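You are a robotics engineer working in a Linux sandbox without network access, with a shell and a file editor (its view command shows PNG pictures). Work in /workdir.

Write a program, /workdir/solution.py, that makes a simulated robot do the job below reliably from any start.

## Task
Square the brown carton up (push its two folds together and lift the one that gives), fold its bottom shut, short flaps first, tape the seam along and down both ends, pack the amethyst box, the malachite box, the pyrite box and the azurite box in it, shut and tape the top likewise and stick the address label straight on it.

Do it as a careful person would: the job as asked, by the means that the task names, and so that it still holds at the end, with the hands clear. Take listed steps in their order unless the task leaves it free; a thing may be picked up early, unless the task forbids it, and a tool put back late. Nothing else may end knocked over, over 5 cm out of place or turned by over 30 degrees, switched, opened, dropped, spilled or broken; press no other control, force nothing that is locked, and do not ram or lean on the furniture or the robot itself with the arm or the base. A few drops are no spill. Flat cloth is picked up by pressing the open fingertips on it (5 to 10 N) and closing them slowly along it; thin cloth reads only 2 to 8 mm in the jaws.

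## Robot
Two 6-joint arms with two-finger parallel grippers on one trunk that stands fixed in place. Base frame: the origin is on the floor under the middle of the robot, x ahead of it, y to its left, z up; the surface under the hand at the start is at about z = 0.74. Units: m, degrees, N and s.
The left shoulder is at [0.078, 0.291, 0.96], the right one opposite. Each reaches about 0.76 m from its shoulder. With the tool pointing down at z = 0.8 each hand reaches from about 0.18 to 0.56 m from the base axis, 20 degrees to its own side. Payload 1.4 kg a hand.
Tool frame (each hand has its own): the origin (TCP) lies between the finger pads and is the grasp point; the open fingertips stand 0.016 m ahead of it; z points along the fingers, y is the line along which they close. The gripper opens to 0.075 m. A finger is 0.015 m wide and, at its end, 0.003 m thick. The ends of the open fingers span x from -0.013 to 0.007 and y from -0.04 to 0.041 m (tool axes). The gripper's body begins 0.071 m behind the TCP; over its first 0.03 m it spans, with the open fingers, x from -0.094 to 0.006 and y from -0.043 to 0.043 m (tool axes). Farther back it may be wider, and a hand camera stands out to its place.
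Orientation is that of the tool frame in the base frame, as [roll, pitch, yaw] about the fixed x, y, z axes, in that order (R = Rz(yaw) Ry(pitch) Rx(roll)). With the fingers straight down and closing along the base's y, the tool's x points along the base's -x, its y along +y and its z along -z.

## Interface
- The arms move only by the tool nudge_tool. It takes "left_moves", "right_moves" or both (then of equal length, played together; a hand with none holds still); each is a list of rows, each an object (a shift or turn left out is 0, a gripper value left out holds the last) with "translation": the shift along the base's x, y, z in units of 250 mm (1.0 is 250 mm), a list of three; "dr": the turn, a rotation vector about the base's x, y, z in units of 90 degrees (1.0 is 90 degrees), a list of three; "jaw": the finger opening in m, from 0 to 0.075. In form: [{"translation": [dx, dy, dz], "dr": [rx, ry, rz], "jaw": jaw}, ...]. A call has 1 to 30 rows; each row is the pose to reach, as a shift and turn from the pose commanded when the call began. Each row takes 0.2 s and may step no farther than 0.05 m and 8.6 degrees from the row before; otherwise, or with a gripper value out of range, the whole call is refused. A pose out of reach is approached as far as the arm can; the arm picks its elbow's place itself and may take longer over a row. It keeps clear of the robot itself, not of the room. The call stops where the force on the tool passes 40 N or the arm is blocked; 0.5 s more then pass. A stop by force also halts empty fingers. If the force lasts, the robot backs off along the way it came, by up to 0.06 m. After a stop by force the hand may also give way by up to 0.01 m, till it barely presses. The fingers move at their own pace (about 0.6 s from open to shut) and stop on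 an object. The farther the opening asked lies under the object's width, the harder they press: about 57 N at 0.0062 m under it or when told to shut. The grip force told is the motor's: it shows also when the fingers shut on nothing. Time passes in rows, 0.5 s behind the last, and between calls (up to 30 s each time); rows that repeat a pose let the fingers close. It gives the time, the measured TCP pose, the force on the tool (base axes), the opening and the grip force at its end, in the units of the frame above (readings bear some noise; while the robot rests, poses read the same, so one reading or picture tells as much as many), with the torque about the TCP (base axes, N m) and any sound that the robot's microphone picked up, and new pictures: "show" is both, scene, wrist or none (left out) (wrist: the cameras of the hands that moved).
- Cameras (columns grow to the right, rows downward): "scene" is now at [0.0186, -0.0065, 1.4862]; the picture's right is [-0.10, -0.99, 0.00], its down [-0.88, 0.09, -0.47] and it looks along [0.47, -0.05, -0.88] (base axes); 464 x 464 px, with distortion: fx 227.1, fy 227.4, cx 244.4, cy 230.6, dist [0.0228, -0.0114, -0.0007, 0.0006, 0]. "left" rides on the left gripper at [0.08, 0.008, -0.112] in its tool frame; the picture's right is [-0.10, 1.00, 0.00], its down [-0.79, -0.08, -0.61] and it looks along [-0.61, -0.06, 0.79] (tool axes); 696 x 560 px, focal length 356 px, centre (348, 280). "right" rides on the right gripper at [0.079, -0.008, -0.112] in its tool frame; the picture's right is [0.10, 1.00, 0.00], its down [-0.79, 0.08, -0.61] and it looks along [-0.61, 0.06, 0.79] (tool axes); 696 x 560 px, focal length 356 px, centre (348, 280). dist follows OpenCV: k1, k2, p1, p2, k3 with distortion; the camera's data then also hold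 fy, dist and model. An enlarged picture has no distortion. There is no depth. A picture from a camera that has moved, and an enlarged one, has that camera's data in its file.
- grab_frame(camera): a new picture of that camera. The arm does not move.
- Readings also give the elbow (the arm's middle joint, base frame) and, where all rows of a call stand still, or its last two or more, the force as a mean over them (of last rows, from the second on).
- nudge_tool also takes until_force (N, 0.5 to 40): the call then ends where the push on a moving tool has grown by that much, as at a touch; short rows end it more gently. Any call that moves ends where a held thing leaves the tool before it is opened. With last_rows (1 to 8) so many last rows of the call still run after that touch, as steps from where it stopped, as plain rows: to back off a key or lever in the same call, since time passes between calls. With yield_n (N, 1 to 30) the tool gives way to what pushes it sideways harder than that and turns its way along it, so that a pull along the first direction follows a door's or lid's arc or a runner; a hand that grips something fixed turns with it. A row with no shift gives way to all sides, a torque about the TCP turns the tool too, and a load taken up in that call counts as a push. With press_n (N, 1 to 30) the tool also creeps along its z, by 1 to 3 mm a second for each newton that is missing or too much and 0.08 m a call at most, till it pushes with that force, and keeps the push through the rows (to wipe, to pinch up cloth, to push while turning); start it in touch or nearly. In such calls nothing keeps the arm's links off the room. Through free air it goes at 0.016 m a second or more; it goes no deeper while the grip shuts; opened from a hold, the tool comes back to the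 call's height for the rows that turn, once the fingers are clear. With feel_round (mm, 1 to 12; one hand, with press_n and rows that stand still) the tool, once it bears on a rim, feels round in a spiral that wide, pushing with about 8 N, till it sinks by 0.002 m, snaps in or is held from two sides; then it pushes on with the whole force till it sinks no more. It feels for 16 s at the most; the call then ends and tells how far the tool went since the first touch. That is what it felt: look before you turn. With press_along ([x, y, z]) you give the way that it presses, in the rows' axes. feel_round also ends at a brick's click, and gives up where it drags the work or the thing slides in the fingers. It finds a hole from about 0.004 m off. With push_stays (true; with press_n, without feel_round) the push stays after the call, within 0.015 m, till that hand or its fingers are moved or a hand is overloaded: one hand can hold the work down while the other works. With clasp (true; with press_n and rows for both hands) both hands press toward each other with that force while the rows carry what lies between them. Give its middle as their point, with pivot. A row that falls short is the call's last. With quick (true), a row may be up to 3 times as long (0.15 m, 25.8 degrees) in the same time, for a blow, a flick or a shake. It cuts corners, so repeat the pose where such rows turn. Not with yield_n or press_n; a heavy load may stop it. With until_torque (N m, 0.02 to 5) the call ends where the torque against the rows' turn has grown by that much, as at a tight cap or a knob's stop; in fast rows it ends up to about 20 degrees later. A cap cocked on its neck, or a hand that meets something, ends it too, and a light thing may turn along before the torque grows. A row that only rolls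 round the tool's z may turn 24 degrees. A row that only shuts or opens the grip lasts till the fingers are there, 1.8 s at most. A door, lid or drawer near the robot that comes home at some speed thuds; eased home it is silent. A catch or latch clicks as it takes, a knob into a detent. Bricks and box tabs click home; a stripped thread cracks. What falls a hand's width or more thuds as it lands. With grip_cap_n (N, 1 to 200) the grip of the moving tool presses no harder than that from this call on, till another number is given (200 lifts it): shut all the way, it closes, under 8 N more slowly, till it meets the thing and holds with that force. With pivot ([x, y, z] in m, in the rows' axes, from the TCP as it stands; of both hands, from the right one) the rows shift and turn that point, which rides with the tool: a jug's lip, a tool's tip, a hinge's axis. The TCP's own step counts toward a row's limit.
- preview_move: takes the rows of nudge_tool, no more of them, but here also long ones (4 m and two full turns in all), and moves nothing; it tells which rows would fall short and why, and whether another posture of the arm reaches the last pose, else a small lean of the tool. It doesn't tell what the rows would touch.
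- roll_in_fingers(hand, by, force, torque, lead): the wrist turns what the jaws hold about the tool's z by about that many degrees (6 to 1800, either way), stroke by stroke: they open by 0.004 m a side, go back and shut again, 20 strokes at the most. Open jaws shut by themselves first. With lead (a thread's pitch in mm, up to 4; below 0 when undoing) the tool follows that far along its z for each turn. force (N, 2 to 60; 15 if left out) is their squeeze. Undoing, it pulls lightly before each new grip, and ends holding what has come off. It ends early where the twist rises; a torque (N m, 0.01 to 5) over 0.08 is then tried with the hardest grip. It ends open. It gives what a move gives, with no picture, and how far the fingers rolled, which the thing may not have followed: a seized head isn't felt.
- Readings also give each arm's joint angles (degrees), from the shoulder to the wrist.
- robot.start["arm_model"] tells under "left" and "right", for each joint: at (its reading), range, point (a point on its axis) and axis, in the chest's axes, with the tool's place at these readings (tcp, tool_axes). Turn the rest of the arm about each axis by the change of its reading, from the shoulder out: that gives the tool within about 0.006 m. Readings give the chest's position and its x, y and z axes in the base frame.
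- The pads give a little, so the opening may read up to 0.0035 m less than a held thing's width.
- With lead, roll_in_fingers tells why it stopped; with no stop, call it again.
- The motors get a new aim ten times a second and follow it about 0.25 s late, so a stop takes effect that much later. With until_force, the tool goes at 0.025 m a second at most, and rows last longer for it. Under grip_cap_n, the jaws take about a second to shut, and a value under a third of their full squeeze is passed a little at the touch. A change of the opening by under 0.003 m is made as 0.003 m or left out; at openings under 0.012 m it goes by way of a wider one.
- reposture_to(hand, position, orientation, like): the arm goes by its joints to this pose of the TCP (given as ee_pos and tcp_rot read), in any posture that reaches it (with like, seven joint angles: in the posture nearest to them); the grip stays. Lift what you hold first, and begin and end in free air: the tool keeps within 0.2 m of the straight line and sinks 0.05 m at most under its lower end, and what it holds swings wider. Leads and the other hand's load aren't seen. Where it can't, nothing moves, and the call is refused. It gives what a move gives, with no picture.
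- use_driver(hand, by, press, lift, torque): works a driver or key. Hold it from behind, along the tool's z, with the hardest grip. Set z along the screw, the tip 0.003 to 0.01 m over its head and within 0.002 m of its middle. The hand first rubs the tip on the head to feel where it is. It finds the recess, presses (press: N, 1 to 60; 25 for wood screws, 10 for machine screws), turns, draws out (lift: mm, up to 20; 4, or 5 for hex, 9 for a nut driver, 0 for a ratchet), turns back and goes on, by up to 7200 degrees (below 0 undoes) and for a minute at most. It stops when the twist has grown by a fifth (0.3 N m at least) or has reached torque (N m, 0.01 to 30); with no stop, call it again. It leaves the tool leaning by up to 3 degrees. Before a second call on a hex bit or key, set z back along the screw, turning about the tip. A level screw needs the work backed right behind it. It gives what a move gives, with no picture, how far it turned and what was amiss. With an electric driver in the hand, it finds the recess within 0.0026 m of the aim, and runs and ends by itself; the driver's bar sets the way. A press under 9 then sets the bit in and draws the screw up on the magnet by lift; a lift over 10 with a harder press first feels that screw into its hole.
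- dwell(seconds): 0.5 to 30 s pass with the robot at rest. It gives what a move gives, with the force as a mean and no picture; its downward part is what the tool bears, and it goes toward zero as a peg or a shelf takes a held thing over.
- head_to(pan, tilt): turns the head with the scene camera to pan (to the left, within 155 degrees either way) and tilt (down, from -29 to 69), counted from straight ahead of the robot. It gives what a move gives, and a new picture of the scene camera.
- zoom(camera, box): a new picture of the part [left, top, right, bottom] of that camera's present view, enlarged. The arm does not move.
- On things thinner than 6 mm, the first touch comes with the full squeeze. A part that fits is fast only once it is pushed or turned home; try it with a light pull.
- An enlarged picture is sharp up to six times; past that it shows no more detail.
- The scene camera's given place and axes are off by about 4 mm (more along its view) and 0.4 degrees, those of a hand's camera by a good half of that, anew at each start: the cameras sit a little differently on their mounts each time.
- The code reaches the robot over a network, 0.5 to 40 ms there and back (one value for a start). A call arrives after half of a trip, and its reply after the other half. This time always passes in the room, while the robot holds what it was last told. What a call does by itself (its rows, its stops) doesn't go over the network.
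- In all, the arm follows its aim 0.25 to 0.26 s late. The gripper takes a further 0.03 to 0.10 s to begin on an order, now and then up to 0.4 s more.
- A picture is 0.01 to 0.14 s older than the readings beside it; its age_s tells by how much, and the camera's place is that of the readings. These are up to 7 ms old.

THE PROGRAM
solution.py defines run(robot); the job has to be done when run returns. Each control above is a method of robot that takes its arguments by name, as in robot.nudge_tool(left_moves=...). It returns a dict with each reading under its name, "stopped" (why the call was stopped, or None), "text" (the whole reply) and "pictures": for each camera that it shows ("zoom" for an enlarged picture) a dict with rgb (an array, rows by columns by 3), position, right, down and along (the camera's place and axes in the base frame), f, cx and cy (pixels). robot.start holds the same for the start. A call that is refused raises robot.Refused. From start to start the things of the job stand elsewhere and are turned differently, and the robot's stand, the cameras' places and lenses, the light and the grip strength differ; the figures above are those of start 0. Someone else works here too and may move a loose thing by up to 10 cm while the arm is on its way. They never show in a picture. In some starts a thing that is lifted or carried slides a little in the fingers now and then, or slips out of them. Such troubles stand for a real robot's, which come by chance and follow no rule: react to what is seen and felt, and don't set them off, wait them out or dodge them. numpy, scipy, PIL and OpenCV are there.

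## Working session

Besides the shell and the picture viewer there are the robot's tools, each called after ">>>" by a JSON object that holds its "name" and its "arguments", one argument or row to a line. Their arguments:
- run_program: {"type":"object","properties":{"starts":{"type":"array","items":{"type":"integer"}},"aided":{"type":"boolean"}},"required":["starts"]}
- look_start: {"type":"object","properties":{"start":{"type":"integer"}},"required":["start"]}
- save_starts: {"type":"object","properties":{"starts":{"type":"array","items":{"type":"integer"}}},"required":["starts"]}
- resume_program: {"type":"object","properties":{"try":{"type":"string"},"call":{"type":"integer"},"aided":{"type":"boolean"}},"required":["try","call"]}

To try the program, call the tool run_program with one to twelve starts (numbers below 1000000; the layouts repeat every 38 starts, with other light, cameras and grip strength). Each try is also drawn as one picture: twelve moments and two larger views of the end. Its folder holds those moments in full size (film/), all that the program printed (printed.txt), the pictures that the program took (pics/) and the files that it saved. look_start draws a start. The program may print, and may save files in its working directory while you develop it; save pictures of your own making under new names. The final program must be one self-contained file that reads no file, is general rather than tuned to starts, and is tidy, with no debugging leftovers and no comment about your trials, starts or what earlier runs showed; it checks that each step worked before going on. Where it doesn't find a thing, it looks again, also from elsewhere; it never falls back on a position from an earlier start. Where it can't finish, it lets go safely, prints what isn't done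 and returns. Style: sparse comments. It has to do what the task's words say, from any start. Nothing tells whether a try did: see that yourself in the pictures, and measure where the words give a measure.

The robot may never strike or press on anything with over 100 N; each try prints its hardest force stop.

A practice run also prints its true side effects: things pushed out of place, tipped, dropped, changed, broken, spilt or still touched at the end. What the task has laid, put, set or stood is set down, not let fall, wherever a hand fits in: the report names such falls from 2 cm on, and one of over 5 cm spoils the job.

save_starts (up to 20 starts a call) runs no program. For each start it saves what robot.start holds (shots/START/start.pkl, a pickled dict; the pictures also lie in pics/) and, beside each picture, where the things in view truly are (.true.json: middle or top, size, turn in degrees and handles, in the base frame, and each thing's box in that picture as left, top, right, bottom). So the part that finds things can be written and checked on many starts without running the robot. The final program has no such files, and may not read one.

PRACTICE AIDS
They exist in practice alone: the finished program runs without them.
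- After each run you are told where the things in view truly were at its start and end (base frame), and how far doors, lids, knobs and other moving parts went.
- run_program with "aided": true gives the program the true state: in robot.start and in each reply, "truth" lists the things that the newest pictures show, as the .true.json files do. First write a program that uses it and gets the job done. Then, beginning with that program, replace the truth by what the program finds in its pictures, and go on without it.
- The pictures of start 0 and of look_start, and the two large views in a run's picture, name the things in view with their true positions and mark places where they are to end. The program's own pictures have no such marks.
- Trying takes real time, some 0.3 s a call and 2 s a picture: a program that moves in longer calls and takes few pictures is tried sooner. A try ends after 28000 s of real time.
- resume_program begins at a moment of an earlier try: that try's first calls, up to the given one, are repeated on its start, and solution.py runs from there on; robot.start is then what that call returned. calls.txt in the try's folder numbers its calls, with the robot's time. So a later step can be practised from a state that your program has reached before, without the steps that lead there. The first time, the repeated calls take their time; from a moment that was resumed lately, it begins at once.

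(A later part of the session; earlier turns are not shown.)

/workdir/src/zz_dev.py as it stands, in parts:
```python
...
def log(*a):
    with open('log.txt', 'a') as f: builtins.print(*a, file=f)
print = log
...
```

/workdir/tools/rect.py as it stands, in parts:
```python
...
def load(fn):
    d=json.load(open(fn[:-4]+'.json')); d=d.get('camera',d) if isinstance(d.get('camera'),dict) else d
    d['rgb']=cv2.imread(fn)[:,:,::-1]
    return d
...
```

>>> {"name": "run_program", "arguments": {
  "starts": [2,7,8,10,14,21,25,33,0,34,17,5],
  "aided": true
}}

```text
start 2: the program ran to its end; ended at 1176 s after 620 calls; force stops 0; side effects: none; picture: runs/093_start2/film.png
truly, at the start (base frame, m): brown carton middle [0.508, -0.002, 0.742], turned -87.0 degrees; amethyst box middle [0.393, 0.181, 0.757], turned -93.0 degrees; brown carton inside top [0.466, -0.005, 0.813], turned -87.0 degrees; malachite box middle [0.57, 0.215, 0.757], turned -116.0 degrees; pyrite box middle [0.414, 0.374, 0.757], turned -112.0 degrees; azurite box middle [0.421, 0.263, 0.757], turned -8.0 degrees; address label middle [0.672, 0.23, 0.815], turned -108.0 degrees; brown carton front bottom flap middle [0.425, -0.007, 0.742], turned to 0.0 degrees (shut 90.0, open 0.0); brown carton left bottom flap middle [0.427, 0.028, 0.748], turned to 0.0 degrees (shut 90.0, open 0.0); brown carton back bottom flap middle [0.432, -0.147, 0.751], turned to 0.0 degrees (shut 90.0, open 0.0); brown carton left wall middle [0.507, 0.033, 0.748], turned to 2.0 degrees (shut 90.0, open 0.0); brown carton back wall middle [0.516, -0.142, 0.751], turned to 178.0 degrees (shut 90.0, open 0.0); brown carton left top flap middle [0.586, 0.037, 0.748], turned to 0.0 degrees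 (shut 90.0, open 0.0); brown carton front top flap middle [0.592, 0.002, 0.742], turned to 0.0 degrees (shut 90.0, open 0.0); brown carton back top flap middle [0.6, -0.138, 0.751], turned to 0.0 degrees (shut 90.0, open 0.0)
truly, at the end (base frame, m): address label middle [0.462, -0.046, 0.84], turned -178.0 degrees
truly, parts that move: brown carton front bottom flap turns from 90 (shut) to 0 (open) degrees: 0 at the start, 0 to 91.2 on the way, 90 at the end; brown carton left bottom flap turns from 90 (shut) to 0 (open) degrees: 0 at the start, 0 to 166.2 on the way, 89.7 at the end; brown carton back bottom flap turns from 90 (shut) to 0 (open) degrees: 0 at the start, -9.7 to 91.2 on the way, 90 at the end; brown carton left wall turns from 90 (shut) to 0 (open) degrees: 2 at the start, 2 to 135 on the way, 90.1 at the end; brown carton back wall turns from 90 (shut) to 0 (open) degrees: 178 at the start, 45 to 178 on the way, 89.9 at the end; brown carton left top flap turns from 90 (shut) to 0 (open) degrees: 0 at the start, 0 to 166.2 on the way, 101.7 at the end; brown carton front top flap turns from 90 (shut) to 0 (open) degrees: 0 at the start, 0 to 91.2 on the way, 91.2 at the end; brown carton back top flap turns from 90 (shut) to 0 (open) degrees: 0 at the start, -9 to 91.1 on the way, 91.1 at the end

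start 7: the program ran to its end; ended at 293 s after 159 calls; force stops 1, the hardest at 54 N; side effects: none; picture: runs/093_start7/film.png
truly, at the start (base frame, m): amethyst box middle [0.317, 0.057, 0.757], turned 73.0 degrees; brown carton inside top [0.517, -0.192, 0.813], turned 103.0 degrees; malachite box middle [0.416, 0.266, 0.757], turned 102.0 degrees; pyrite box middle [0.625, -0.034, 0.757], turned -27.0 degrees; azurite box middle [0.45, 0.116, 0.757], turned 156.0 degrees; address label middle [0.581, 0.079, 0.815], turned -86.0 degrees; brown carton back top flap middle [0.362, -0.085, 0.751], turned to 0.0 degrees (shut 90.0, open 0.0); brown carton back wall middle [0.444, -0.066, 0.751], turned to 178.0 degrees (shut 90.0, open 0.0); brown carton front top flap middle [0.394, -0.221, 0.742], turned to 0.0 degrees (shut 90.0, open 0.0); brown carton right wall middle [0.435, -0.031, 0.744], turned to 2.0 degrees (shut 90.0, open 0.0); brown carton left top flap middle [0.406, -0.254, 0.748], turned to 0.0 degrees (shut 90.0, open 0.0); brown carton left wall middle [0.484, -0.236, 0.748], turned to 2.0 degrees (shut 90.0, open 0.0); brown carton back bottom flap middle [0.525, -0.046, 0.751], turned to 0.0 degrees (shut 90.0, open 0.0); brown carton right bottom flap middle [0.513, -0.013, 0.744], turned to -0.0 degrees (shut 90.0, open 0.0); brown carton front bottom flap middle [0.558, -0.182, 0.742], turned to 0.0 degrees (shut 90.0, open 0.0); brown carton left bottom flap middle [0.562, -0.217, 0.748], turned to 0.0 degrees (shut 90.0, open 0.0)
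truly, at the end (base frame, m): amethyst box middle [0.319, 0.224, 0.757], turned -177.0 degrees; brown carton inside top [0.517, -0.192, 0.813], turned 103.0 degrees; malachite box middle [0.416, 0.266, 0.757], turned 102.0 degrees; pyrite box middle [0.354, 0.351, 0.757], turned -43.0 degrees; azurite box middle [0.45, 0.116, 0.757], turned 156.0 degrees; address label middle [0.582, 0.08, 0.815], turned -85.0 degrees; red tape gun middle [0.479, -0.491, 0.769], turned 34.0 degrees; brown carton left top flap middle [0.406, -0.254, 0.748], turned to 0.0 degrees (shut 90.0, open 0.0); brown carton front top flap middle [0.394, -0.221, 0.742], turned to 0.0 degrees (shut 90.0, open 0.0)
truly, parts that move: brown carton back top flap turns from 90 (shut) to 0 (open) degrees: 0 at the start, 0 to 0 on the way, 0 at the end; brown carton back wall turns from 90 (shut) to 0 (open) degrees: 178 at the start, 178 to 178 on the way, 178 at the end; brown carton front top flap turns from 90 (shut) to 0 (open) degrees: 0 at the start, 0 to 0 on the way, 0 at the end; brown carton right wall turns from 90 (shut) to 0 (open) degrees: 2 at the start, 2 to 2 on the way, 2 at the end; brown carton left top flap turns from 90 (shut) to 0 (open) degrees: 0 at the start, 0 to 0 on the way, 0 at the end; brown carton left wall turns from 90 (shut) to 0 (open) degrees: 2 at the start, 2 to 2 on the way, 2 at the end; brown carton back bottom flap turns from 90 (shut) to 0 (open) degrees: 0 at the start, 0 to 0 on the way, 0 at the end; brown carton right bottom flap turns from 90 (shut) to 0 (open) degrees: -0 at the start, -0 to -0 on the way, -0 at the end

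start 8: the program ran to its end; ended at 1197 s after 636 calls; force stops 0; side effects: none; picture: runs/093_start8/film.png
truly, at the start (base frame, m): brown carton middle [0.508, -0.171, 0.742], turned -128.0 degrees; amethyst box middle [0.341, 0.006, 0.757], turned -158.0 degrees; brown carton inside top [0.475, -0.145, 0.813], turned -128.0 degrees; malachite box middle [0.364, 0.126, 0.757], turned 101.0 degrees; pyrite box middle [0.522, 0.074, 0.757], turned -105.0 degrees; azurite box middle [0.489, 0.199, 0.757], turned 14.0 degrees; address label middle [0.65, 0.14, 0.815], turned -98.0 degrees; brown carton back bottom flap middle [0.356, -0.229, 0.751], turned to 0.0 degrees (shut 90.0, open 0.0); brown carton front bottom flap middle [0.442, -0.119, 0.742], turned to 0.0 degrees (shut 90.0, open 0.0); brown carton left bottom flap middle [0.467, -0.094, 0.748], turned to 0.0 degrees (shut 90.0, open 0.0); brown carton back wall middle [0.421, -0.281, 0.751], turned to 178.0 degrees (shut 90.0, open 0.0); brown carton left wall middle [0.53, -0.144, 0.748], turned to 2.0 degrees (shut 90.0, open 0.0); brown carton back top flap middle [0.487, -0.333, 0.751], turned to 0.0 degrees (shut 90.0, open 0.0); brown carton front top flap middle [0.574, -0.224, 0.742], turned to 0.0 degrees (shut 90.0, open 0.0); brown carton left top flap middle [0.593, -0.194, 0.748], turned to 0.0 degrees (shut 90.0, open 0.0); label feeder middle [0.676, 0.136, 0.777], turned -98.0 degrees
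truly, at the end (base frame, m): address label middle [0.412, -0.07, 0.84], turned -178.0 degrees; brown carton right wall middle [0.399, -0.181, 0.79], turned to 87.7 degrees (shut 90.0, open 0.0); brown carton right top flap middle [0.396, -0.146, 0.828], turned to 99.7 degrees (shut 90.0, open 0.0)
truly, parts that move: brown carton back bottom flap turns from 90 (shut) to 0 (open) degrees: 0 at the start, -14.2 to 90.7 on the way, 90 at the end; brown carton front bottom flap turns from 90 (shut) to 0 (open) degrees: 0 at the start, -1.5 to 90.7 on the way, 90 at the end; brown carton left bottom flap turns from 90 (shut) to 0 (open) degrees: 0 at the start, 0 to 166.3 on the way, 89.7 at the end; brown carton back wall turns from 90 (shut) to 0 (open) degrees: 178 at the start, 45 to 178 on the way, 92.3 at the end; brown carton left wall turns from 90 (shut) to 0 (open) degrees: 2 at the start, 2 to 135 on the way, 87.7 at the end; brown carton back top flap turns from 90 (shut) to 0 (open) degrees: 0 at the start, -11.2 to 90.7 on the way, 90.5 at the end; brown carton front top flap turns from 90 (shut) to 0 (open) degrees: 0 at the start, -0.1 to 90.7 on the way, 90.6 at the end; brown carton left top flap turns from 90 (shut) to 0 (open) degrees: 0 at the start, 0 to 162.3 on the way, 98.7 at the end

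start 10: the program ran to its end; ended at 304 s after 199 calls; force stops 0; side effects: none; picture: runs/093_start10/film.png
truly, at the start (base frame, m): brown carton middle [0.43, -0.145, 0.742], turned -83.0 degrees; amethyst box middle [0.422, 0.133, 0.757], turned -127.0 degrees; brown carton inside top [0.389, -0.151, 0.813], turned -83.0 degrees; malachite box middle [0.407, 0.224, 0.757], turned -174.0 degrees; pyrite box middle [0.53, 0.066, 0.757], turned -106.0 degrees; azurite box middle [0.537, 0.23, 0.757], turned 147.0 degrees; address label middle [0.648, 0.203, 0.815], turned -104.0 degrees; brown carton left bottom flap middle [0.347, -0.12, 0.748], turned to 0.0 degrees (shut 90.0, open 0.0); brown carton front bottom flap middle [0.347, -0.156, 0.742], turned to 0.0 degrees (shut 90.0, open 0.0); brown carton left wall middle [0.426, -0.11, 0.748], turned to 2.0 degrees (shut 90.0, open 0.0); brown carton back bottom flap middle [0.365, -0.295, 0.751], turned to 0.0 degrees (shut 90.0, open 0.0); brown carton left top flap middle [0.505, -0.101, 0.748], turned to 0.0 degrees (shut 90.0, open 0.0); brown carton back wall middle [0.448, -0.284, 0.751], turned to 178.0 degrees (shut 90.0, open 0.0); brown carton front top flap middle [0.514, -0.135, 0.742], turned to 0.0 degrees (shut 90.0, open 0.0); brown carton back top flap middle [0.531, -0.274, 0.751], turned to 0.0 degrees (shut 90.0, open 0.0); label feeder middle [0.673, 0.197, 0.777], turned -104.0 degrees
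truly, at the end (base frame, m): brown carton middle [0.311, -0.05, 0.854], turned -87.0 degrees; amethyst box middle [0.422, 0.133, 0.757], turned -127.0 degrees; brown carton inside top [0.381, -0.047, 0.898], turned -87.0 degrees; malachite box middle [0.407, 0.224, 0.757], turned -174.0 degrees; pyrite box middle [0.526, 0.069, 0.757], turned -105.0 degrees; azurite box middle [0.537, 0.23, 0.757], turned 147.0 degrees; address label middle [0.648, 0.203, 0.815], turned -104.0 degrees; brown carton right wall middle [0.388, -0.156, 0.857], turned to 88.0 degrees (shut 90.0, open 0.0); brown carton right bottom flap middle [0.386, -0.121, 0.894], turned to 101.3 degrees (shut 90.0, open 0.0)
truly, parts that move: brown carton left bottom flap turns from 90 (shut) to 0 (open) degrees: 0 at the start, 0 to 164.6 on the way, 98.1 at the end; brown carton front bottom flap turns from 90 (shut) to 0 (open) degrees: 0 at the start, 0 to 0.2 on the way, 0.2 at the end; brown carton left wall turns from 90 (shut) to 0 (open) degrees: 2 at the start, 2 to 135 on the way, 88 at the end; brown carton back bottom flap turns from 90 (shut) to 0 (open) degrees: 0 at the start, -11 to 0 on the way, -1.3 at the end; brown carton left top flap turns from 90 (shut) to 0 (open) degrees: 0 at the start, 0 to 1.4 on the way, 1.4 at the end; brown carton back wall turns from 90 (shut) to 0 (open) degrees: 178 at the start, 45 to 178 on the way, 92 at the end; brown carton front top flap turns from 90 (shut) to 0 (open) degrees: 0 at the start, 0 to 1.3 on the way, 1.3 at the end; brown carton back top flap turns from 90 (shut) to 0 (open) degrees: 0 at the start, 0 to 1.5 on the way, 1.5 at the end

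start 14: the program ran to its end; ended at 1102 s after 659 calls; force stops 0; side effects: swap gun on the floor; picture: runs/093_start14/film.png
truly, at the start (base frame, m): amethyst box middle [0.368, 0.113, 0.757], turned -16.0 degrees; brown carton inside top [0.459, -0.164, 0.813], turned -95.0 degrees; malachite box middle [0.476, 0.095, 0.757], turned -170.0 degrees; pyrite box middle [0.343, -0.071, 0.757], turned -169.0 degrees; azurite box middle [0.474, 0.221, 0.757], turned 54.0 degrees; address label middle [0.645, 0.121, 0.815], turned -73.0 degrees; brown carton left bottom flap middle [0.424, -0.126, 0.748], turned to 0.0 degrees (shut 90.0, open 0.0); brown carton front bottom flap middle [0.417, -0.161, 0.742], turned to 0.0 degrees (shut 90.0, open 0.0); brown carton left wall middle [0.504, -0.133, 0.748], turned to 2.0 degrees (shut 90.0, open 0.0); brown carton back bottom flap middle [0.406, -0.3, 0.751], turned to 0.0 degrees (shut 90.0, open 0.0); brown carton back wall middle [0.489, -0.307, 0.751], turned to 178.0 degrees (shut 90.0, open 0.0); brown carton left top flap middle [0.584, -0.139, 0.748], turned to 0.0 degrees (shut 90.0, open 0.0); brown carton front top flap middle [0.584, -0.175, 0.742], turned to 0.0 degrees (shut 90.0, open 0.0); brown carton back top flap middle [0.573, -0.314, 0.751], turned to 0.0 degrees (shut 90.0, open 0.0)
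truly, at the end (base frame, m): brown carton middle [0.322, -0.05, 0.79], turned 97.0 degrees; amethyst box middle [0.431, -0.065, 0.763], turned -172.0 degrees; brown carton inside top [0.394, -0.042, 0.748], turned 97.0 degrees; pyrite box middle [0.436, 0.121, 0.757], turned 178.0 degrees; azurite box middle [0.36, -0.079, 0.764], turned 6.0 degrees; address label middle [0.645, 0.121, 0.815], turned -73.0 degrees
truly, parts that move: brown carton left bottom flap turns from 90 (shut) to 0 (open) degrees: 0 at the start, 0 to 164.1 on the way, 89.8 at the end; brown carton front bottom flap turns from 90 (shut) to 0 (open) degrees: 0 at the start, -0.5 to 91.1 on the way, 90.1 at the end; brown carton left wall turns from 90 (shut) to 0 (open) degrees: 2 at the start, 2 to 135 on the way, 90.1 at the end; brown carton back bottom flap turns from 90 (shut) to 0 (open) degrees: 0 at the start, -10.2 to 90.4 on the way, 90.1 at the end; brown carton back wall turns from 90 (shut) to 0 (open) degrees: 178 at the start, 45 to 178 on the way, 89.9 at the end; brown carton left top flap turns from 90 (shut) to 0 (open) degrees: 0 at the start, 0 to 160.9 on the way, 97.5 at the end; brown carton front top flap turns from 90 (shut) to 0 (open) degrees: 0 at the start, -1.4 to 79 on the way, 44.1 at the end; brown carton back top flap turns from 90 (shut) to 0 (open) degrees: 0 at the start, -12.5 to 77.9 on the way, 45.2 at the end

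start 21: the program ran to its end; ended at 1331 s after 710 calls; force stops 0; side effects: none; picture: runs/093_start21/film.png
truly, at the start (base frame, m): brown carton middle [0.48, -0.13, 0.742], turned -98.0 degrees; amethyst box middle [0.342, 0.07, 0.757], turned 1.0 degrees; brown carton inside top [0.438, -0.125, 0.813], turned -98.0 degrees; malachite box middle [0.431, 0.186, 0.757], turned 99.0 degrees; pyrite box middle [0.446, 0.063, 0.757], turned 58.0 degrees; azurite box middle [0.419, 0.27, 0.757], turned 171.0 degrees; address label middle [0.632, 0.103, 0.815], turned -128.0 degrees; brown carton left bottom flap middle [0.406, -0.085, 0.748], turned to 0.0 degrees (shut 90.0, open 0.0); brown carton front bottom flap middle [0.397, -0.119, 0.742], turned to 0.0 degrees (shut 90.0, open 0.0); brown carton back bottom flap middle [0.379, -0.258, 0.751], turned to 0.0 degrees (shut 90.0, open 0.0); brown carton left wall middle [0.485, -0.096, 0.748], turned to 2.0 degrees (shut 90.0, open 0.0); brown carton back wall middle [0.462, -0.269, 0.751], turned to 178.0 degrees (shut 90.0, open 0.0); brown carton left top flap middle [0.564, -0.106, 0.748], turned to 0.0 degrees (shut 90.0, open 0.0); brown carton front top flap middle [0.563, -0.141, 0.742], turned to 0.0 degrees (shut 90.0, open 0.0); brown carton back top flap middle [0.545, -0.28, 0.751], turned to 0.0 degrees (shut 90.0, open 0.0); label feeder middle [0.653, 0.087, 0.777], turned -128.0 degrees
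truly, at the end (base frame, m): address label middle [0.419, -0.125, 0.839], turned -177.0 degrees; brown carton right wall middle [0.4, -0.218, 0.79], turned to 88.6 degrees (shut 90.0, open 0.0); brown carton right top flap middle [0.398, -0.183, 0.827], turned to 101.2 degrees (shut 90.0, open 0.0); brown carton back wall middle [0.324, -0.116, 0.79], turned to 91.4 degrees (shut 90.0, open 0.0); brown carton back top flap middle [0.36, -0.114, 0.838], turned to 90.9 degrees (shut 90.0, open 0.0)
truly, parts that move: brown carton left bottom flap turns from 90 (shut) to 0 (open) degrees: 0 at the start, 0 to 165.2 on the way, 89.7 at the end; brown carton front bottom flap turns from 90 (shut) to 0 (open) degrees: 0 at the start, -1.5 to 91.2 on the way, 90 at the end; brown carton back bottom flap turns from 90 (shut) to 0 (open) degrees: 0 at the start, -11.5 to 90.8 on the way, 90 at the end; brown carton left wall turns from 90 (shut) to 0 (open) degrees: 2 at the start, 2 to 135 on the way, 88.6 at the end; brown carton back wall turns from 90 (shut) to 0 (open) degrees: 178 at the start, 45 to 178 on the way, 91.4 at the end; brown carton left top flap turns from 90 (shut) to 0 (open) degrees: 0 at the start, 0 to 167.2 on the way, 107.1 at the end; brown carton front top flap turns from 90 (shut) to 0 (open) degrees: 0 at the start, -0.6 to 91.4 on the way, 91.2 at the end; brown carton back top flap turns from 90 (shut) to 0 (open) degrees: 0 at the start, -11.8 to 90.9 on the way, 90.9 at the end

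start 25: the program ran to its end; ended at 243 s after 159 calls; force stops 0; side effects: none; picture: runs/093_start25/film.png
truly, at the start (base frame, m): brown carton middle [0.38, -0.085, 0.742], turned -90.0 degrees; amethyst box middle [0.243, 0.207, 0.757], turned -125.0 degrees; brown carton inside top [0.337, -0.085, 0.813], turned -90.0 degrees; malachite box middle [0.48, 0.277, 0.757], turned 17.0 degrees; pyrite box middle [0.351, 0.201, 0.757], turned 128.0 degrees; azurite box middle [0.358, 0.311, 0.757], turned 54.0 degrees; address label middle [0.51, 0.17, 0.815], turned -90.0 degrees; brown carton left bottom flap middle [0.3, -0.05, 0.748], turned to 0.0 degrees (shut 90.0, open 0.0); brown carton front bottom flap middle [0.296, -0.085, 0.742], turned to 0.0 degrees (shut 90.0, open 0.0); brown carton left wall middle [0.38, -0.05, 0.748], turned to 2.0 degrees (shut 90.0, open 0.0); brown carton left top flap middle [0.459, -0.05, 0.748], turned to 0.0 degrees (shut 90.0, open 0.0); brown carton back bottom flap middle [0.296, -0.225, 0.751], turned to 0.0 degrees (shut 90.0, open 0.0); brown carton front top flap middle [0.463, -0.085, 0.742], turned to 0.0 degrees (shut 90.0, open 0.0); brown carton back wall middle [0.38, -0.225, 0.751], turned to 178.0 degrees (shut 90.0, open 0.0); label feeder middle [0.536, 0.17, 0.777], turned -90.0 degrees; brown carton back top flap middle [0.463, -0.225, 0.751], turned to 0.0 degrees (shut 90.0, open 0.0)
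truly, at the end (base frame, m): amethyst box middle [0.243, 0.207, 0.757], turned -125.0 degrees; malachite box middle [0.255, 0.357, 0.757], turned 1.0 degrees; pyrite box middle [0.351, 0.201, 0.757], turned 128.0 degrees; azurite box middle [0.358, 0.311, 0.757], turned 54.0 degrees; address label middle [0.51, 0.17, 0.815], turned -90.0 degrees; brown carton right bottom flap middle [0.237, -0.164, 0.814], turned to -0.0 degrees (shut 90.0, open 0.0); red tape gun middle [0.414, -0.456, 0.769], turned 10.0 degrees; brown carton right wall middle [0.317, -0.161, 0.814], turned to 91.9 degrees (shut 90.0, open 0.0); brown carton right top flap middle [0.397, -0.158, 0.814], turned to -0.0 degrees (shut 90.0, open 0.0); brown carton back bottom flap middle [0.229, -0.055, 0.885], turned to 0.0 degrees (shut 90.0, open 0.0); brown carton back wall middle [0.313, -0.052, 0.885], turned to 88.1 degrees (shut 90.0, open 0.0)
truly, parts that move: brown carton left bottom flap turns from 90 (shut) to 0 (open) degrees: 0 at the start, 0 to 0 on the way, 0 at the end; brown carton front bottom flap turns from 90 (shut) to 0 (open) degrees: 0 at the start, 0 to 0 on the way, 0 at the end; brown carton left wall turns from 90 (shut) to 0 (open) degrees: 2 at the start, 2 to 135 on the way, 91.9 at the end; brown carton left top flap turns from 90 (shut) to 0 (open) degrees: 0 at the start, 0 to 0 on the way, 0 at the end; brown carton back bottom flap turns from 90 (shut) to 0 (open) degrees: 0 at the start, 0 to 0 on the way, 0 at the end; brown carton front top flap turns from 90 (shut) to 0 (open) degrees: 0 at the start, 0 to 0.4 on the way, 0.4 at the end; brown carton back wall turns from 90 (shut) to 0 (open) degrees: 178 at the start, 45 to 178 on the way, 88.1 at the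 end; brown carton back top flap turns from 90 (shut) to 0 (open) degrees: 0 at the start, 0 to 0 on the way, 0 at the end

start 33: the program ran to its end; ended at 1415 s after 755 calls; force stops 0; side effects: none; picture: runs/093_start33/film.png
truly, at the start (base frame, m): brown carton middle [0.48, -0.085, 0.742], turned -90.0 degrees; amethyst box middle [0.655, 0.055, 0.757], turned -53.0 degrees; brown carton inside top [0.437, -0.085, 0.813], turned -90.0 degrees; malachite box middle [0.489, 0.123, 0.757], turned 15.0 degrees; pyrite box middle [0.419, 0.302, 0.757], turned -88.0 degrees; azurite box middle [0.498, 0.241, 0.757], turned -171.0 degrees; address label middle [0.61, 0.17, 0.815], turned -90.0 degrees; brown carton front bottom flap middle [0.396, -0.085, 0.742], turned to 0.0 degrees (shut 90.0, open 0.0); brown carton left bottom flap middle [0.4, -0.05, 0.748], turned to 0.0 degrees (shut 90.0, open 0.0); brown carton back bottom flap middle [0.396, -0.225, 0.751], turned to 0.0 degrees (shut 90.0, open 0.0); brown carton left wall middle [0.48, -0.05, 0.748], turned to 2.0 degrees (shut 90.0, open 0.0); brown carton back wall middle [0.48, -0.225, 0.751], turned to 178.0 degrees (shut 90.0, open 0.0); brown carton left top flap middle [0.559, -0.05, 0.748], turned to 0.0 degrees (shut 90.0, open 0.0); brown carton front top flap middle [0.563, -0.085, 0.742], turned to 0.0 degrees (shut 90.0, open 0.0); brown carton back top flap middle [0.563, -0.225, 0.751], turned to 0.0 degrees (shut 90.0, open 0.0); label feeder middle [0.636, 0.17, 0.777], turned -90.0 degrees
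truly, at the end (base frame, m): address label middle [0.421, -0.083, 0.84], turned 176.0 degrees; red tape gun middle [0.495, -0.448, 0.769], turned 11.0 degrees; brown carton right top flap middle [0.388, -0.145, 0.829], turned to 98.8 degrees (shut 90.0, open 0.0)
truly, parts that move: brown carton front bottom flap turns from 90 (shut) to 0 (open) degrees: 0 at the start, 0 to 90.5 on the way, 90 at the end; brown carton left bottom flap turns from 90 (shut) to 0 (open) degrees: 0 at the start, 0 to 165.4 on the way, 89.7 at the end; brown carton back bottom flap turns from 90 (shut) to 0 (open) degrees: 0 at the start, -11.3 to 90.7 on the way, 90 at the end; brown carton left wall turns from 90 (shut) to 0 (open) degrees: 2 at the start, 2 to 135 on the way, 87.4 at the end; brown carton back wall turns from 90 (shut) to 0 (open) degrees: 178 at the start, 45 to 178 on the way, 92.6 at the end; brown carton left top flap turns from 90 (shut) to 0 (open) degrees: 0 at the start, 0 to 164.7 on the way, 99.9 at the end; brown carton front top flap turns from 90 (shut) to 0 (open) degrees: 0 at the start, -1.1 to 90.4 on the way, 90 at the end; brown carton back top flap turns from 90 (shut) to 0 (open) degrees: 0 at the start, -11 to 90.7 on the way, 90.3 at the end

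start 0: the program ran to its end; ended at 281 s after 161 calls; force stops 1, the hardest at 66 N; side effects: none; picture: runs/093_start0/film.png
truly, at the start (base frame, m): brown carton middle [0.355, -0.125, 0.742], turned -83.0 degrees; amethyst box middle [0.255, 0.045, 0.757], turned -91.0 degrees; brown carton inside top [0.313, -0.13, 0.813], turned -83.0 degrees; malachite box middle [0.302, 0.14, 0.757], turned 43.0 degrees; pyrite box middle [0.398, 0.086, 0.757], turned -17.0 degrees; azurite box middle [0.509, 0.182, 0.757], turned -46.0 degrees; address label middle [0.527, -0.007, 0.815], turned -74.0 degrees; brown carton left bottom flap middle [0.271, -0.1, 0.748], turned to 0.0 degrees (shut 90.0, open 0.0); brown carton left wall middle [0.351, -0.09, 0.748], turned to 2.0 degrees (shut 90.0, open 0.0); brown carton front bottom flap middle [0.272, -0.135, 0.742], turned to 0.0 degrees (shut 90.0, open 0.0); brown carton left top flap middle [0.43, -0.079, 0.748], turned to 0.0 degrees (shut 90.0, open 0.0); brown carton front top flap middle [0.438, -0.114, 0.742], turned to 0.0 degrees (shut 90.0, open 0.0); brown carton back bottom flap middle [0.29, -0.274, 0.751], turned to 0.0 degrees (shut 90.0, open 0.0); brown carton back wall middle [0.373, -0.263, 0.751], turned to 178.0 degrees (shut 90.0, open 0.0); brown carton back top flap middle [0.457, -0.252, 0.751], turned to 0.0 degrees (shut 90.0, open 0.0); label feeder middle [0.552, 0.0, 0.777], turned -74.0 degrees
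truly, at the end (base frame, m): brown carton middle [0.265, -0.11, 0.859], turned -108.0 degrees; amethyst box middle [0.395, 0.219, 0.757], turned 4.0 degrees; brown carton inside top [0.333, -0.133, 0.901], turned -108.0 degrees; malachite box middle [0.302, 0.14, 0.757], turned 43.0 degrees; pyrite box middle [0.442, 0.127, 0.757], turned -19.0 degrees; azurite box middle [0.509, 0.182, 0.757], turned -46.0 degrees; address label middle [0.527, -0.007, 0.815], turned -74.0 degrees; brown carton right wall middle [0.299, -0.234, 0.859], turned to 90.0 degrees (shut 90.0, open 0.0); brown carton right bottom flap middle [0.31, -0.201, 0.898], turned to 98.8 degrees (shut 90.0, open 0.0); brown carton right top flap middle [0.299, -0.234, 0.779], turned to -0.0 degrees (shut 90.0, open 0.0); brown carton front bottom flap middle [0.265, -0.11, 0.943], turned to 0.0 degrees (shut 90.0, open 0.0); brown carton back bottom flap middle [0.402, -0.156, 0.943], turned to -1.2 degrees (shut 90.0, open 0.0); brown carton front top flap middle [0.265, -0.11, 0.775], turned to 0.8 degrees (shut 90.0, open 0.0); brown carton back wall middle [0.401, -0.155, 0.859], turned to 90.0 degrees (shut 90.0, open 0.0)
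truly, parts that move: brown carton left bottom flap turns from 90 (shut) to 0 (open) degrees: 0 at the start, 0 to 165.6 on the way, 100.7 at the end; brown carton left wall turns from 90 (shut) to 0 (open) degrees: 2 at the start, 2 to 135 on the way, 90 at the end; brown carton front bottom flap turns from 90 (shut) to 0 (open) degrees: 0 at the start, 0 to 0 on the way, 0 at the end; brown carton left top flap turns from 90 (shut) to 0 (open) degrees: 0 at the start, 0 to 0 on the way, 0 at the end; brown carton front top flap turns from 90 (shut) to 0 (open) degrees: 0 at the start, 0 to 0.8 on the way, 0.8 at the end; brown carton back bottom flap turns from 90 (shut) to 0 (open) degrees: 0 at the start, -8.7 to 1 on the way, -1.2 at the end; brown carton back wall turns from 90 (shut) to 0 (open) degrees: 178 at the start, 45 to 178 on the way, 90 at the end; brown carton back top flap turns from 90 (shut) to 0 (open) degrees: 0 at the start, 0 to 0.6 on the way, 0.6 at the end

start 34: the program ran to its end; ended at 1145 s after 590 calls; force stops 0; side effects: none; picture: runs/093_start34/film.png
truly, at the start (base frame, m): brown carton middle [0.456, -0.227, 0.742], turned -76.0 degrees; amethyst box middle [0.484, 0.016, 0.757], turned -49.0 degrees; brown carton inside top [0.415, -0.237, 0.813], turned -76.0 degrees; malachite box middle [0.4, 0.151, 0.757], turned 49.0 degrees; pyrite box middle [0.494, 0.102, 0.757], turned 165.0 degrees; azurite box middle [0.497, 0.212, 0.757], turned 86.0 degrees; address label middle [0.656, -0.002, 0.815], turned -96.0 degrees; brown carton left bottom flap middle [0.37, -0.213, 0.748], turned to 0.0 degrees (shut 90.0, open 0.0); brown carton front bottom flap middle [0.375, -0.248, 0.742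], turned to 0.0 degrees (shut 90.0, open 0.0); brown carton left wall middle [0.447, -0.193, 0.748], turned to 2.0 degrees (shut 90.0, open 0.0); brown carton back bottom flap middle [0.41, -0.383, 0.751], turned to 0.0 degrees (shut 90.0, open 0.0); brown carton left top flap middle [0.525, -0.173, 0.748], turned to 0.0 degrees (shut 90.0, open 0.0); brown carton front top flap middle [0.537, -0.206, 0.742], turned to 0.0 degrees (shut 90.0, open 0.0); brown carton back wall middle [0.491, -0.363, 0.751], turned to 178.0 degrees (shut 90.0, open 0.0); brown carton back top flap middle [0.572, -0.342, 0.751], turned to 0.0 degrees (shut 90.0, open 0.0)
truly, at the end (base frame, m): brown carton middle [0.51, -0.112, 0.79], turned -91.0 degrees; address label middle [0.464, -0.119, 0.84], turned 179.0 degrees; brown carton right wall middle [0.437, -0.219, 0.79], turned to 88.8 degrees (shut 90.0, open 0.0); brown carton right top flap middle [0.437, -0.184, 0.827], turned to 101.6 degrees (shut 90.0, open 0.0); brown carton back wall middle [0.367, -0.112, 0.79], turned to 91.2 degrees (shut 90.0, open 0.0)
truly, parts that move: brown carton left bottom flap turns from 90 (shut) to 0 (open) degrees: 0 at the start, 0 to 164.3 on the way, 89.7 at the end; brown carton front bottom flap turns from 90 (shut) to 0 (open) degrees: 0 at the start, 0 to 90.3 on the way, 90 at the end; brown carton left wall turns from 90 (shut) to 0 (open) degrees: 2 at the start, 2 to 135 on the way, 88.8 at the end; brown carton back bottom flap turns from 90 (shut) to 0 (open) degrees: 0 at the start, -9.6 to 91.2 on the way, 90 at the end; brown carton left top flap turns from 90 (shut) to 0 (open) degrees: 0 at the start, 0 to 165.2 on the way, 100.3 at the end; brown carton front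 top flap turns from 90 (shut) to 0 (open) degrees: 0 at the start, -0.2 to 90.7 on the way, 90.3 at the end; brown carton back wall turns from 90 (shut) to 0 (open) degrees: 178 at the start, 45 to 178 on the way, 91.2 at the end; brown carton back top flap turns from 90 (shut) to 0 (open) degrees: 0 at the start, -2.2 to 91.3 on the way, 90.9 at the end

start 17: the program ran to its end; ended at 437 s after 272 calls; force stops 0; side effects: none; picture: runs/093_start17/film.png
truly, at the start (base frame, m): brown carton middle [0.288, 0.007, 0.742], turned -67.0 degrees; amethyst box middle [0.247, 0.242, 0.757], turned 76.0 degrees; brown carton inside top [0.249, -0.01, 0.813], turned -67.0 degrees; malachite box middle [0.347, 0.206, 0.757], turned 162.0 degrees; pyrite box middle [0.402, 0.34, 0.757], turned -166.0 degrees; azurite box middle [0.299, 0.334, 0.757], turned -10.0 degrees; address label middle [0.437, 0.221, 0.815], turned -90.0 degrees; brown carton left wall middle [0.274, 0.039, 0.748], turned to 2.0 degrees (shut 90.0, open 0.0); brown carton left bottom flap middle [0.2, 0.007, 0.748], turned to 0.0 degrees (shut 90.0, open 0.0); brown carton front bottom flap middle [0.211, -0.026, 0.742], turned to 0.0 degrees (shut 90.0, open 0.0); brown carton left top flap middle [0.347, 0.071, 0.748], turned to 0.0 degrees (shut 90.0, open 0.0); brown carton front top flap middle [0.365, 0.04, 0.742], turned to 0.0 degrees (shut 90.0, open 0.0); brown carton back wall middle [0.344, -0.121, 0.751], turned to 178.0 degrees (shut 90.0, open 0.0); brown carton back bottom flap middle [0.267, -0.155, 0.751], turned to 0.0 degrees (shut 90.0, open 0.0); brown carton back top flap middle [0.42, -0.088, 0.751], turned to 0.0 degrees (shut 90.0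, open 0.0); label feeder middle [0.463, 0.221, 0.777], turned -90.0 degrees
truly, at the end (base frame, m): amethyst box middle [0.247, 0.242, 0.757], turned 76.0 degrees; malachite box middle [0.326, 0.197, 0.757], turned 179.0 degrees; pyrite box middle [0.484, 0.073, 0.757], turned 136.0 degrees; azurite box middle [0.299, 0.334, 0.757], turned -10.0 degrees; address label middle [0.437, 0.221, 0.815], turned -90.0 degrees; red tape gun middle [0.42, -0.429, 0.769], turned -21.0 degrees; brown carton right bottom flap middle [0.224, -0.153, 0.814], turned to -0.1 degrees (shut 90.0, open 0.0); brown carton right wall middle [0.303, -0.147, 0.814], turned to 91.8 degrees (shut 90.0, open 0.0); brown carton right top flap middle [0.383, -0.14, 0.814], turned to -0.0 degrees (shut 90.0, open 0.0); brown carton back bottom flap middle [0.211, -0.045, 0.886], turned to -1.0 degrees (shut 90.0, open 0.0)
truly, parts that move: brown carton left wall turns from 90 (shut) to 0 (open) degrees: 2 at the start, 2 to 135 on the way, 91.8 at the end; brown carton left bottom flap turns from 90 (shut) to 0 (open) degrees: 0 at the start, 0 to 0.7 on the way, 0.7 at the end; brown carton front bottom flap turns from 90 (shut) to 0 (open) degrees: 0 at the start, 0 to 0 on the way, 0 at the end; brown carton left top flap turns from 90 (shut) to 0 (open) degrees: 0 at the start, 0 to 0 on the way, 0 at the end; brown carton front top flap turns from 90 (shut) to 0 (open) degrees: 0 at the start, 0 to 1.2 on the way, 1.2 at the end; brown carton back wall turns from 90 (shut) to 0 (open) degrees: 178 at the start, 45 to 178 on the way, 88.2 at the end; brown carton back bottom flap turns from 90 (shut) to 0 (open) degrees: 0 at the start, -8.5 to 0.5 on the way, -1 at the end; brown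 carton back top flap turns from 90 (shut) to 0 (open) degrees: 0 at the start, 0 to 0 on the way, 0 at the end

start 5: the program ran to its end; ended at 1350 s after 739 calls; force stops 0; side effects: none; picture: runs/093_start5/film.png
truly, at the start (base frame, m): brown carton middle [0.43, -0.167, 0.742], turned -114.0 degrees; amethyst box middle [0.354, 0.035, 0.757], turned -78.0 degrees; brown carton inside top [0.392, -0.149, 0.813], turned -114.0 degrees; malachite box middle [0.306, 0.141, 0.757], turned 119.0 degrees; pyrite box middle [0.466, 0.047, 0.757], turned -21.0 degrees; azurite box middle [0.398, 0.19, 0.757], turned 116.0 degrees; address label middle [0.577, 0.094, 0.815], turned -77.0 degrees; brown carton left bottom flap middle [0.372, -0.102, 0.748], turned to 0.0 degrees (shut 90.0, open 0.0); brown carton front bottom flap middle [0.354, -0.132, 0.742], turned to 0.0 degrees (shut 90.0, open 0.0); brown carton left wall middle [0.445, -0.135, 0.748], turned to 2.0 degrees (shut 90.0, open 0.0); brown carton back bottom flap middle [0.296, -0.26, 0.751], turned to 0.0 degrees (shut 90.0, open 0.0); brown carton back wall middle [0.373, -0.294, 0.751], turned to 178.0 degrees (shut 90.0, open 0.0); brown carton left top flap middle [0.518, -0.168, 0.748], turned to 0.0 degrees (shut 90.0, open 0.0); brown carton front top flap middle [0.507, -0.201, 0.742], turned to 0.0 degrees (shut 90.0, open 0.0); brown carton back top flap middle [0.449, -0.329, 0.751], turned to 0.0 degrees (shut 90.0, open 0.0); label feeder middle [0.602, 0.099, 0.777], turned -77.0 degrees
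truly, at the end (base frame, m): brown carton middle [0.413, -0.08, 0.79], turned -74.0 degrees; address label middle [0.577, 0.094, 0.815], turned -77.0 degrees; brown carton right wall middle [0.374, -0.205, 0.79], turned to 87.4 degrees (shut 90.0, open 0.0); brown carton right top flap middle [0.363, -0.171, 0.828], turned to 100.7 degrees (shut 90.0, open 0.0); brown carton back wall middle [0.277, -0.124, 0.79], turned to 92.6 degrees (shut 90.0, open 0.0); brown carton back top flap middle [0.311, -0.115, 0.838], turned to 90.6 degrees (shut 90.0, open 0.0)
truly, parts that move: brown carton left bottom flap turns from 90 (shut) to 0 (open) degrees: 0 at the start, 0 to 167.6 on the way, 89.7 at the end; brown carton front bottom flap turns from 90 (shut) to 0 (open) degrees: 0 at the start, 0 to 90.7 on the way, 90 at the end; brown carton left wall turns from 90 (shut) to 0 (open) degrees: 2 at the start, 2 to 135 on the way, 87.4 at the end; brown carton back bottom flap turns from 90 (shut) to 0 (open) degrees: 0 at the start, -10.3 to 90.6 on the way, 90 at the end; brown carton back wall turns from 90 (shut) to 0 (open) degrees: 178 at the start, 45 to 178 on the way, 92.6 at the end; brown carton left top flap turns from 90 (shut) to 0 (open) degrees: 0 at the start, 0 to 162.4 on the way, 99.4 at the end; brown carton front top flap turns from 90 (shut) to 0 (open) degrees: 0 at the start, -0.3 to 90.6 on the way, 90.6 at the end; brown carton back top flap turns from 90 (shut) to 0 (open) degrees: 0 at the start, -10.4 to 90.7 on the way, 90.6 at the end
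```

```bash
cd /workdir; cat > tools/ov.sh <<'E'
#!/bin/bash
# ov.sh RUN : troubles per start
for d in /workdir/runs/$1_start*; do echo "#### ${d##*/}"; grep -E "^==|TROUBLE|FAILED|^end|!!|Traceback|Error|^[a-z]" $d/log.txt | awk '/^==/{h=$2" "$3" "$4;next}{if(h!=""){print "  ["h"]";h=""} print}' | cut -c1-170; done
E
chmod +x tools/ov.sh; tools/ov.sh 093
```

```text
#### 093_start0
  [5 fold_long_flaps t=193.1]
  TROUBLE: a move fell short
   !! reach travel<travel<park<try_to<let_go_safely<recover right -7 [-52.   2. 127.  77.  64.  -9.]
a move fell short
a move fell short
  TROUBLE: a move fell short
   !! reach draw_back<try_to<let_go_safely<recover right 1 [-44.   4. 135.  87.  44.   9.]
  TROUBLE: a move fell short
  TROUBLE: a move ended early: stopped in row 18 (right hand): the force on the tool passed its limit at 66 N (the readings are from after the stop); the commanded pose i
  TROUBLE: a move fell short
FAILED Trouble('gave up')
#### 093_start10
  [2 square_up t=13.1]
  TROUBLE: a move ended early: stopped in row 5 (left hand): the held thing left the tool; the commanded pose is now the measured one
a box slipped from the fingers
  [4 fold_short_flaps t=156.3]
  TROUBLE: a move ended early: stopped in row 1 (left hand): the held thing left the tool; the commanded pose is now the measured one
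a move ended early: stopped in row 5 (left hand): the held thing left the tool; the commanded pose is now the measured one
a box slipped from the fingers
  TROUBLE: not found: pyrite
a box slipped from the fingers
  TROUBLE: not found: pyrite
a box slipped from the fingers
  TROUBLE: not found: pyrite
a box slipped from the fingers
  TROUBLE: not found: pyrite
a box slipped from the fingers
FAILED Trouble('gave up')
#### 093_start14
  [10 pack t=631.2]
  TROUBLE: a box does not go into the carton
  [13 tape_end t=1013.0]
  TROUBLE: a move ended early: stopped in row 1 (right hand): the held thing left the tool; the commanded pose is now the measured one
  TROUBLE: not found: tape gun
  TROUBLE: not found: tape gun
  TROUBLE: not found: tape gun
  TROUBLE: not found: tape gun
FAILED Trouble('gave up')
#### 093_start17
  [2 square_up t=13.5]
  TROUBLE: a move ended early: stopped in row 7 (right hand): the held thing left the tool; the commanded pose is now the measured one
a box slipped from the fingers
  TROUBLE: something lies under the fingers
  TROUBLE: something lies under the fingers
   !! reach push_open<square_up left 0 [ 27.  24. 137.   4.  68.  36.]
   !! reach push_open<square_up left 0 [ 27.  26. 137.   2.  68.  36.]
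   !! reach push_open<square_up left 1 [ 28.  29. 137.  -1.  69.  37.]
   !! reach push_open<square_up left -2 [ 23.  21. 141.  -0.  61.  34.]
  [3 stand_up t=316.4]
  TROUBLE: a move fell short
  TROUBLE: a move fell short
  TROUBLE: a move fell short
  TROUBLE: a move fell short
  TROUBLE: a move fell short
FAILED Trouble('gave up')
#### 093_start2
  [17 return_gun t=1155.6]
   !! reach take_gun<move_gun<return_gun right 1 [-30.  71.  30.  70.  68. -72.]
end 1175.5  y-87 t90 W? B?/?/?/? T?/?/?/?
#### 093_start21
  [5 fold_long_flaps t=251.1]
  TROUBLE: a long flap still stands up
  [16 stick_label t=1225.5]
  TROUBLE: the label is not in the fingers
  [17 return_gun t=1311.1]
end 1330.9 C[396 -112 790] y-88 t90 W? B?/?/?/90 T?/101/?/91
#### 093_start25
  [3 stand_up t=121.7]
  TROUBLE: a move fell short
  TROUBLE: a move fell short
  TROUBLE: a move fell short
  TROUBLE: a move fell short
  TROUBLE: a move fell short
FAILED Trouble('gave up')
#### 093_start33
  [6 tape_end t=238.3]
  TROUBLE: a move fell short
  TROUBLE: a move ended early: stopped in row 16 (right hand): the held thing left the tool; the commanded pose is now the measured one
  [15 tape_end t=1095.6]
  TROUBLE: the tape did not take
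  [17 return_gun t=1395.9]
end 1415.0  y-95 t90 W? B?/?/?/? T?/99/?/?
#### 093_start34
  [17 return_gun t=1123.5]
end 1144.5 C[438 -112 790] y-91 t90 W? B?/?/?/? T?/102/?/?
#### 093_start5
  [16 stick_label t=1124.2]
  TROUBLE: the label is not in the fingers
  TROUBLE: the label is not in the fingers
  TROUBLE: the label is not in the fingers
  TROUBLE: the label is not in the fingers
  TROUBLE: the label is not in the fingers
FAILED Trouble('gave up')
#### 093_start7
  [2 square_up t=14.3]
  TROUBLE: a move ended early: stopped in row 5 (right hand): the held thing left the tool; the commanded pose is now the measured one
a box slipped from the fingers
  TROUBLE: the pyrite box is not in the fingers
a box slipped from the fingers
  TROUBLE: the pyrite box is not in the fingers
a box slipped from the fingers
  TROUBLE: the pyrite box is not in the fingers
a box slipped from the fingers
  TROUBLE: a move ended early: stopped in row 1 (left hand): the force on the tool passed its limit at 54 N (the readings are from after the stop); the commanded pose is 
a box slipped from the fingers
FAILED Trouble('gave up')
#### 093_start8
  [17 return_gun t=1177.0]
end 1197.2  W? B?/?/?/? T?/100/?/?
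```

```bash
cd /workdir && tail -22 runs/093_start25/moves.txt | cut -c1-150; tail -12 runs/093_start25/calls.txt | cut -c1-300; grep -h "see" runs/093_start25/log.txt | tail -5; python3 - <<'E'
import pickle,glob
for r in ('093_start25','093_start0','093_start17','093_start33'):
    seen=set()
    for f in sorted(glob.glob(f'/workdir/runs/{r}/looks/*.pkl')):
        d=pickle.load(open(f,'rb'))
        for k,v in d['now'].items():
            if 'reach' in k and (k,str(v)) not in seen: seen.add((k,str(v))); print(r,f[-15:-4],k,'::',v)
E
```

```text
206 draw_back<try_to<let_go_safely l[211 1 910] e[-12 12 7] w75  C[313 -54 814] y-88 t0 W92 B0/-0/0/0 T0/?/?/0 
208 draw_back<try_to<let_go_safely l[179 37 925] e[-10 14 7] w75  C[313 -54 814] y-88 t0 W92 B0/-0/0/0 T0/?/?/0 
209 draw_back<try_to<let_go_safely l[178 38 963] e[-12 15 4] w75  C[313 -54 814] y-88 t0 W92 B0/-0/0/0 T0/?/?/0 
210 draw_back<try_to<let_go_safely r[156 -489 933] e[-1 1 -3] w30  C[313 -54 814] y-88 t0 W92 B0/-0/0/0 T0/?/?/0 
211 draw_back<try_to<let_go_safely r[153 -483 983] e[-0 1 -3] w30  C[313 -54 814] y-88 t0 W92 B0/-0/0/0 T0/?/?/0 
213 draw_back<try_to<let_go_safely r[152 -483 1025] e[-2 1 -1] w30  C[313 -54 814] y-88 t0 W92 B0/-0/0/0 T0/?/?/0 
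218 travel<travel<park<try_to<let_ l[145 495 937] e[-12 13 6] w75 r[160 -492 932] e[1 -1 1] w30  C[313 -54 814] y-88 t0 W? B?/-0/?/0 T?/-0/?/? 
218 settle<try_to<let_go_safely<re l[157 483 931] e[-0 1 0] w75  C[313 -54 814] y-88 t0 W? B?/-0/?/0 T?/-0/?/? 
220 travel<travel<park<look_round< l[157 483 931] e[-0 1 0] w75 r[160 -492 932] e[1 -1 1] w30  C[313 -54 814] y-88 t0 W? B?/-0/?/0 T?/-0/?/? 
226 travel<travel<hover<raise_up<s l[184 19 932] e[-1 -1 3] w75  C[313 -54 814] y-88 t0 W92 B0/-0/0/0 T0/?/?/0 
226 settle<hover<raise_up<stand_up l[185 21 927] e[-0 1 -2] w75  C[313 -54 814] y-88 t0 W92 B0/-0/0/0 T0/?/?/0 
228 raise_up<stand_up l[204 2 908] e[0 4 -4] w75  C[313 -54 814] y-88 t0 W92 B0/-0/0/0 T0/?/?/0 
228 settle<raise_up<stand_up l[203 -3 912] e[-0 -1 0] w75  C[313 -54 814] y-88 t0 W92 B0/-0/0/0 T0/?/?/0 
230 raise_up<stand_up l[226 -26 899] e[-11 10 6] w75  C[313 -54 814] y-88 t0 W92 B0/-0/0/0 T0/?/?/0 
231 draw_back<try_to<let_go_safely l[216 -18 911] e[-10 7 7] w75  C[313 -54 814] y-88 t0 W92 B0/-0/0/0 T0/?/?/0 
232 draw_back<try_to<let_go_safely l[182 16 927] e[-10 8 8] w75  C[313 -54 814] y-88 t0 W92 B0/-0/0/0 T0/?/?/0 
234 draw_back<try_to<let_go_safely l[183 17 964] e[-10 9 5] w75  C[313 -54 814] y-88 t0 W92 B0/-0/0/0 T0/?/?/0 
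234 draw_back<try_to<let_go_safely r[160 -492 935] e[0 0 -2] w30  C[313 -54 814] y-88 t0 W92 B0/-0/0/0 T0/?/?/0 
236 draw_back<try_to<let_go_safely r[156 -485 985] e[-0 0 -2] w30  C[313 -54 814] y-88 t0 W92 B0/-0/0/0 T0/?/?/0 
237 draw_back<try_to<let_go_safely r[157 -486 1025] e[0 -0 -2] w30  C[313 -54 814] y-88 t0 W92 B0/-0/0/0 T0/?/?/0 
242 travel<travel<park<try_to<let_ l[148 491 937] e[-9 8 6] w75 r[158 -491 932] e[-1 0 1] w30  C[313 -54 814] y-88 t0 W? B?/-0/?/0 T?/-0/?/? 
243 settle<try_to<let_go_safely l[157 484 932] e[0 2 1] w75  C[313 -54 814] y-88 t0 W? B?/-0/?/0 T?/-0/?/? 
148 227.8 s nudge_tool
149 228.5 s nudge_tool
150 229.8 s nudge_tool
151 230.7 s nudge_tool
152 232.2 s nudge_tool
153 233.6 s nudge_tool
154 234.3 s nudge_tool
155 235.8 s nudge_tool
156 237.1 s nudge_tool
157 242.2 s nudge_tool
158 242.9 s nudge_tool
159 242.9 s zoom
  178 see hover<raise_up<stand_up ly[326 -57] y2 s-3 sc0.57 err[-2 -2] C[313 -54 814] y-88 t0 W92 B0/-0/0/0 T0/?/?/0
  194 see recognise<recover ly[326 -57] y2 s-3 sc0.61 err[-1 -2] C[313 -54 814] y-88 t0 W? B?/-0/?/0 T?/-0/?/?
  202 see hover<raise_up<stand_up ly[325 -49] y2 s5 sc0.58 err[-2 7] C[313 -54 814] y-88 t0 W92 B0/-0/0/0 T0/?/?/0
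  218 see recognise<recover ly[327 -58] y2 s-3 sc0.60 err[-0 -2] C[313 -54 814] y-88 t0 W? B?/-0/?/0 T?/-0/?/?
  226 see hover<raise_up<stand_up ly[325 -58] y2 s-3 sc0.58 err[-2 -2] C[313 -54 814] y-88 t0 W92 B0/-0/0/0 T0/?/?/0
093_start25 00145.3_021 left hand out of reach, approached as far as the arm can :: row 4 (row 4: the arm would meet the robot's body; short by 0.005 m and 0.0 degrees)
093_start25 00218.4_036 left hand out of reach, approached as far as the arm can :: row 4 (row 4: the arm would meet the robot's body; short by 0.009 m and 0.0 degrees)
093_start25 00242.9_041 left hand out of reach, approached as far as the arm can :: row 4 (row 4: the arm would meet the robot's body; short by 0.007 m and 0.0 degrees)
093_start0 00217.6_027 right hand out of reach, approached as far as the arm can :: row 1 (row 1: the arm would meet the robot's body; short by 0.012 m and 4.0 degrees)
093_start0 00234.3_032 right hand out of reach, approached as far as the arm can :: row 2 (row 2: joint 4 at its end (1 is at the shoulder); short by 0.035 m and 0.0 degrees)
093_start0 00250.5_037 right hand out of reach, approached as far as the arm can :: row 21 (row 21: the arm would meet the robot's body; short by 0.007 m and 8.0 degrees)
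093_start0 00281.0_047 right hand out of reach, approached as far as the arm can :: row 21 (row 21: the arm would meet the robot's body; short by 0.006 m and 7.0 degrees)
093_start17 00341.0_044 left hand out of reach, approached as far as the arm can :: row 3 (row 3: the arm would meet the robot's body; short by 0.005 m and 0.0 degrees)
093_start17 00389.0_054 left hand out of reach, approached as far as the arm can :: row 4 (row 4: the arm would meet the robot's body; short by 0.012 m and 0.0 degrees)
093_start17 00436.6_064 left hand out of reach, approached as far as the arm can :: row 4 (row 4: the arm would meet the robot's body; short by 0.01 m and 0.0 degrees)
093_start33 00352.0_030 right hand out of reach, approached as far as the arm can :: row 1 (row 1: the arm can't take that pose from this posture; short by 0.0 m and 3.0 degrees)
```

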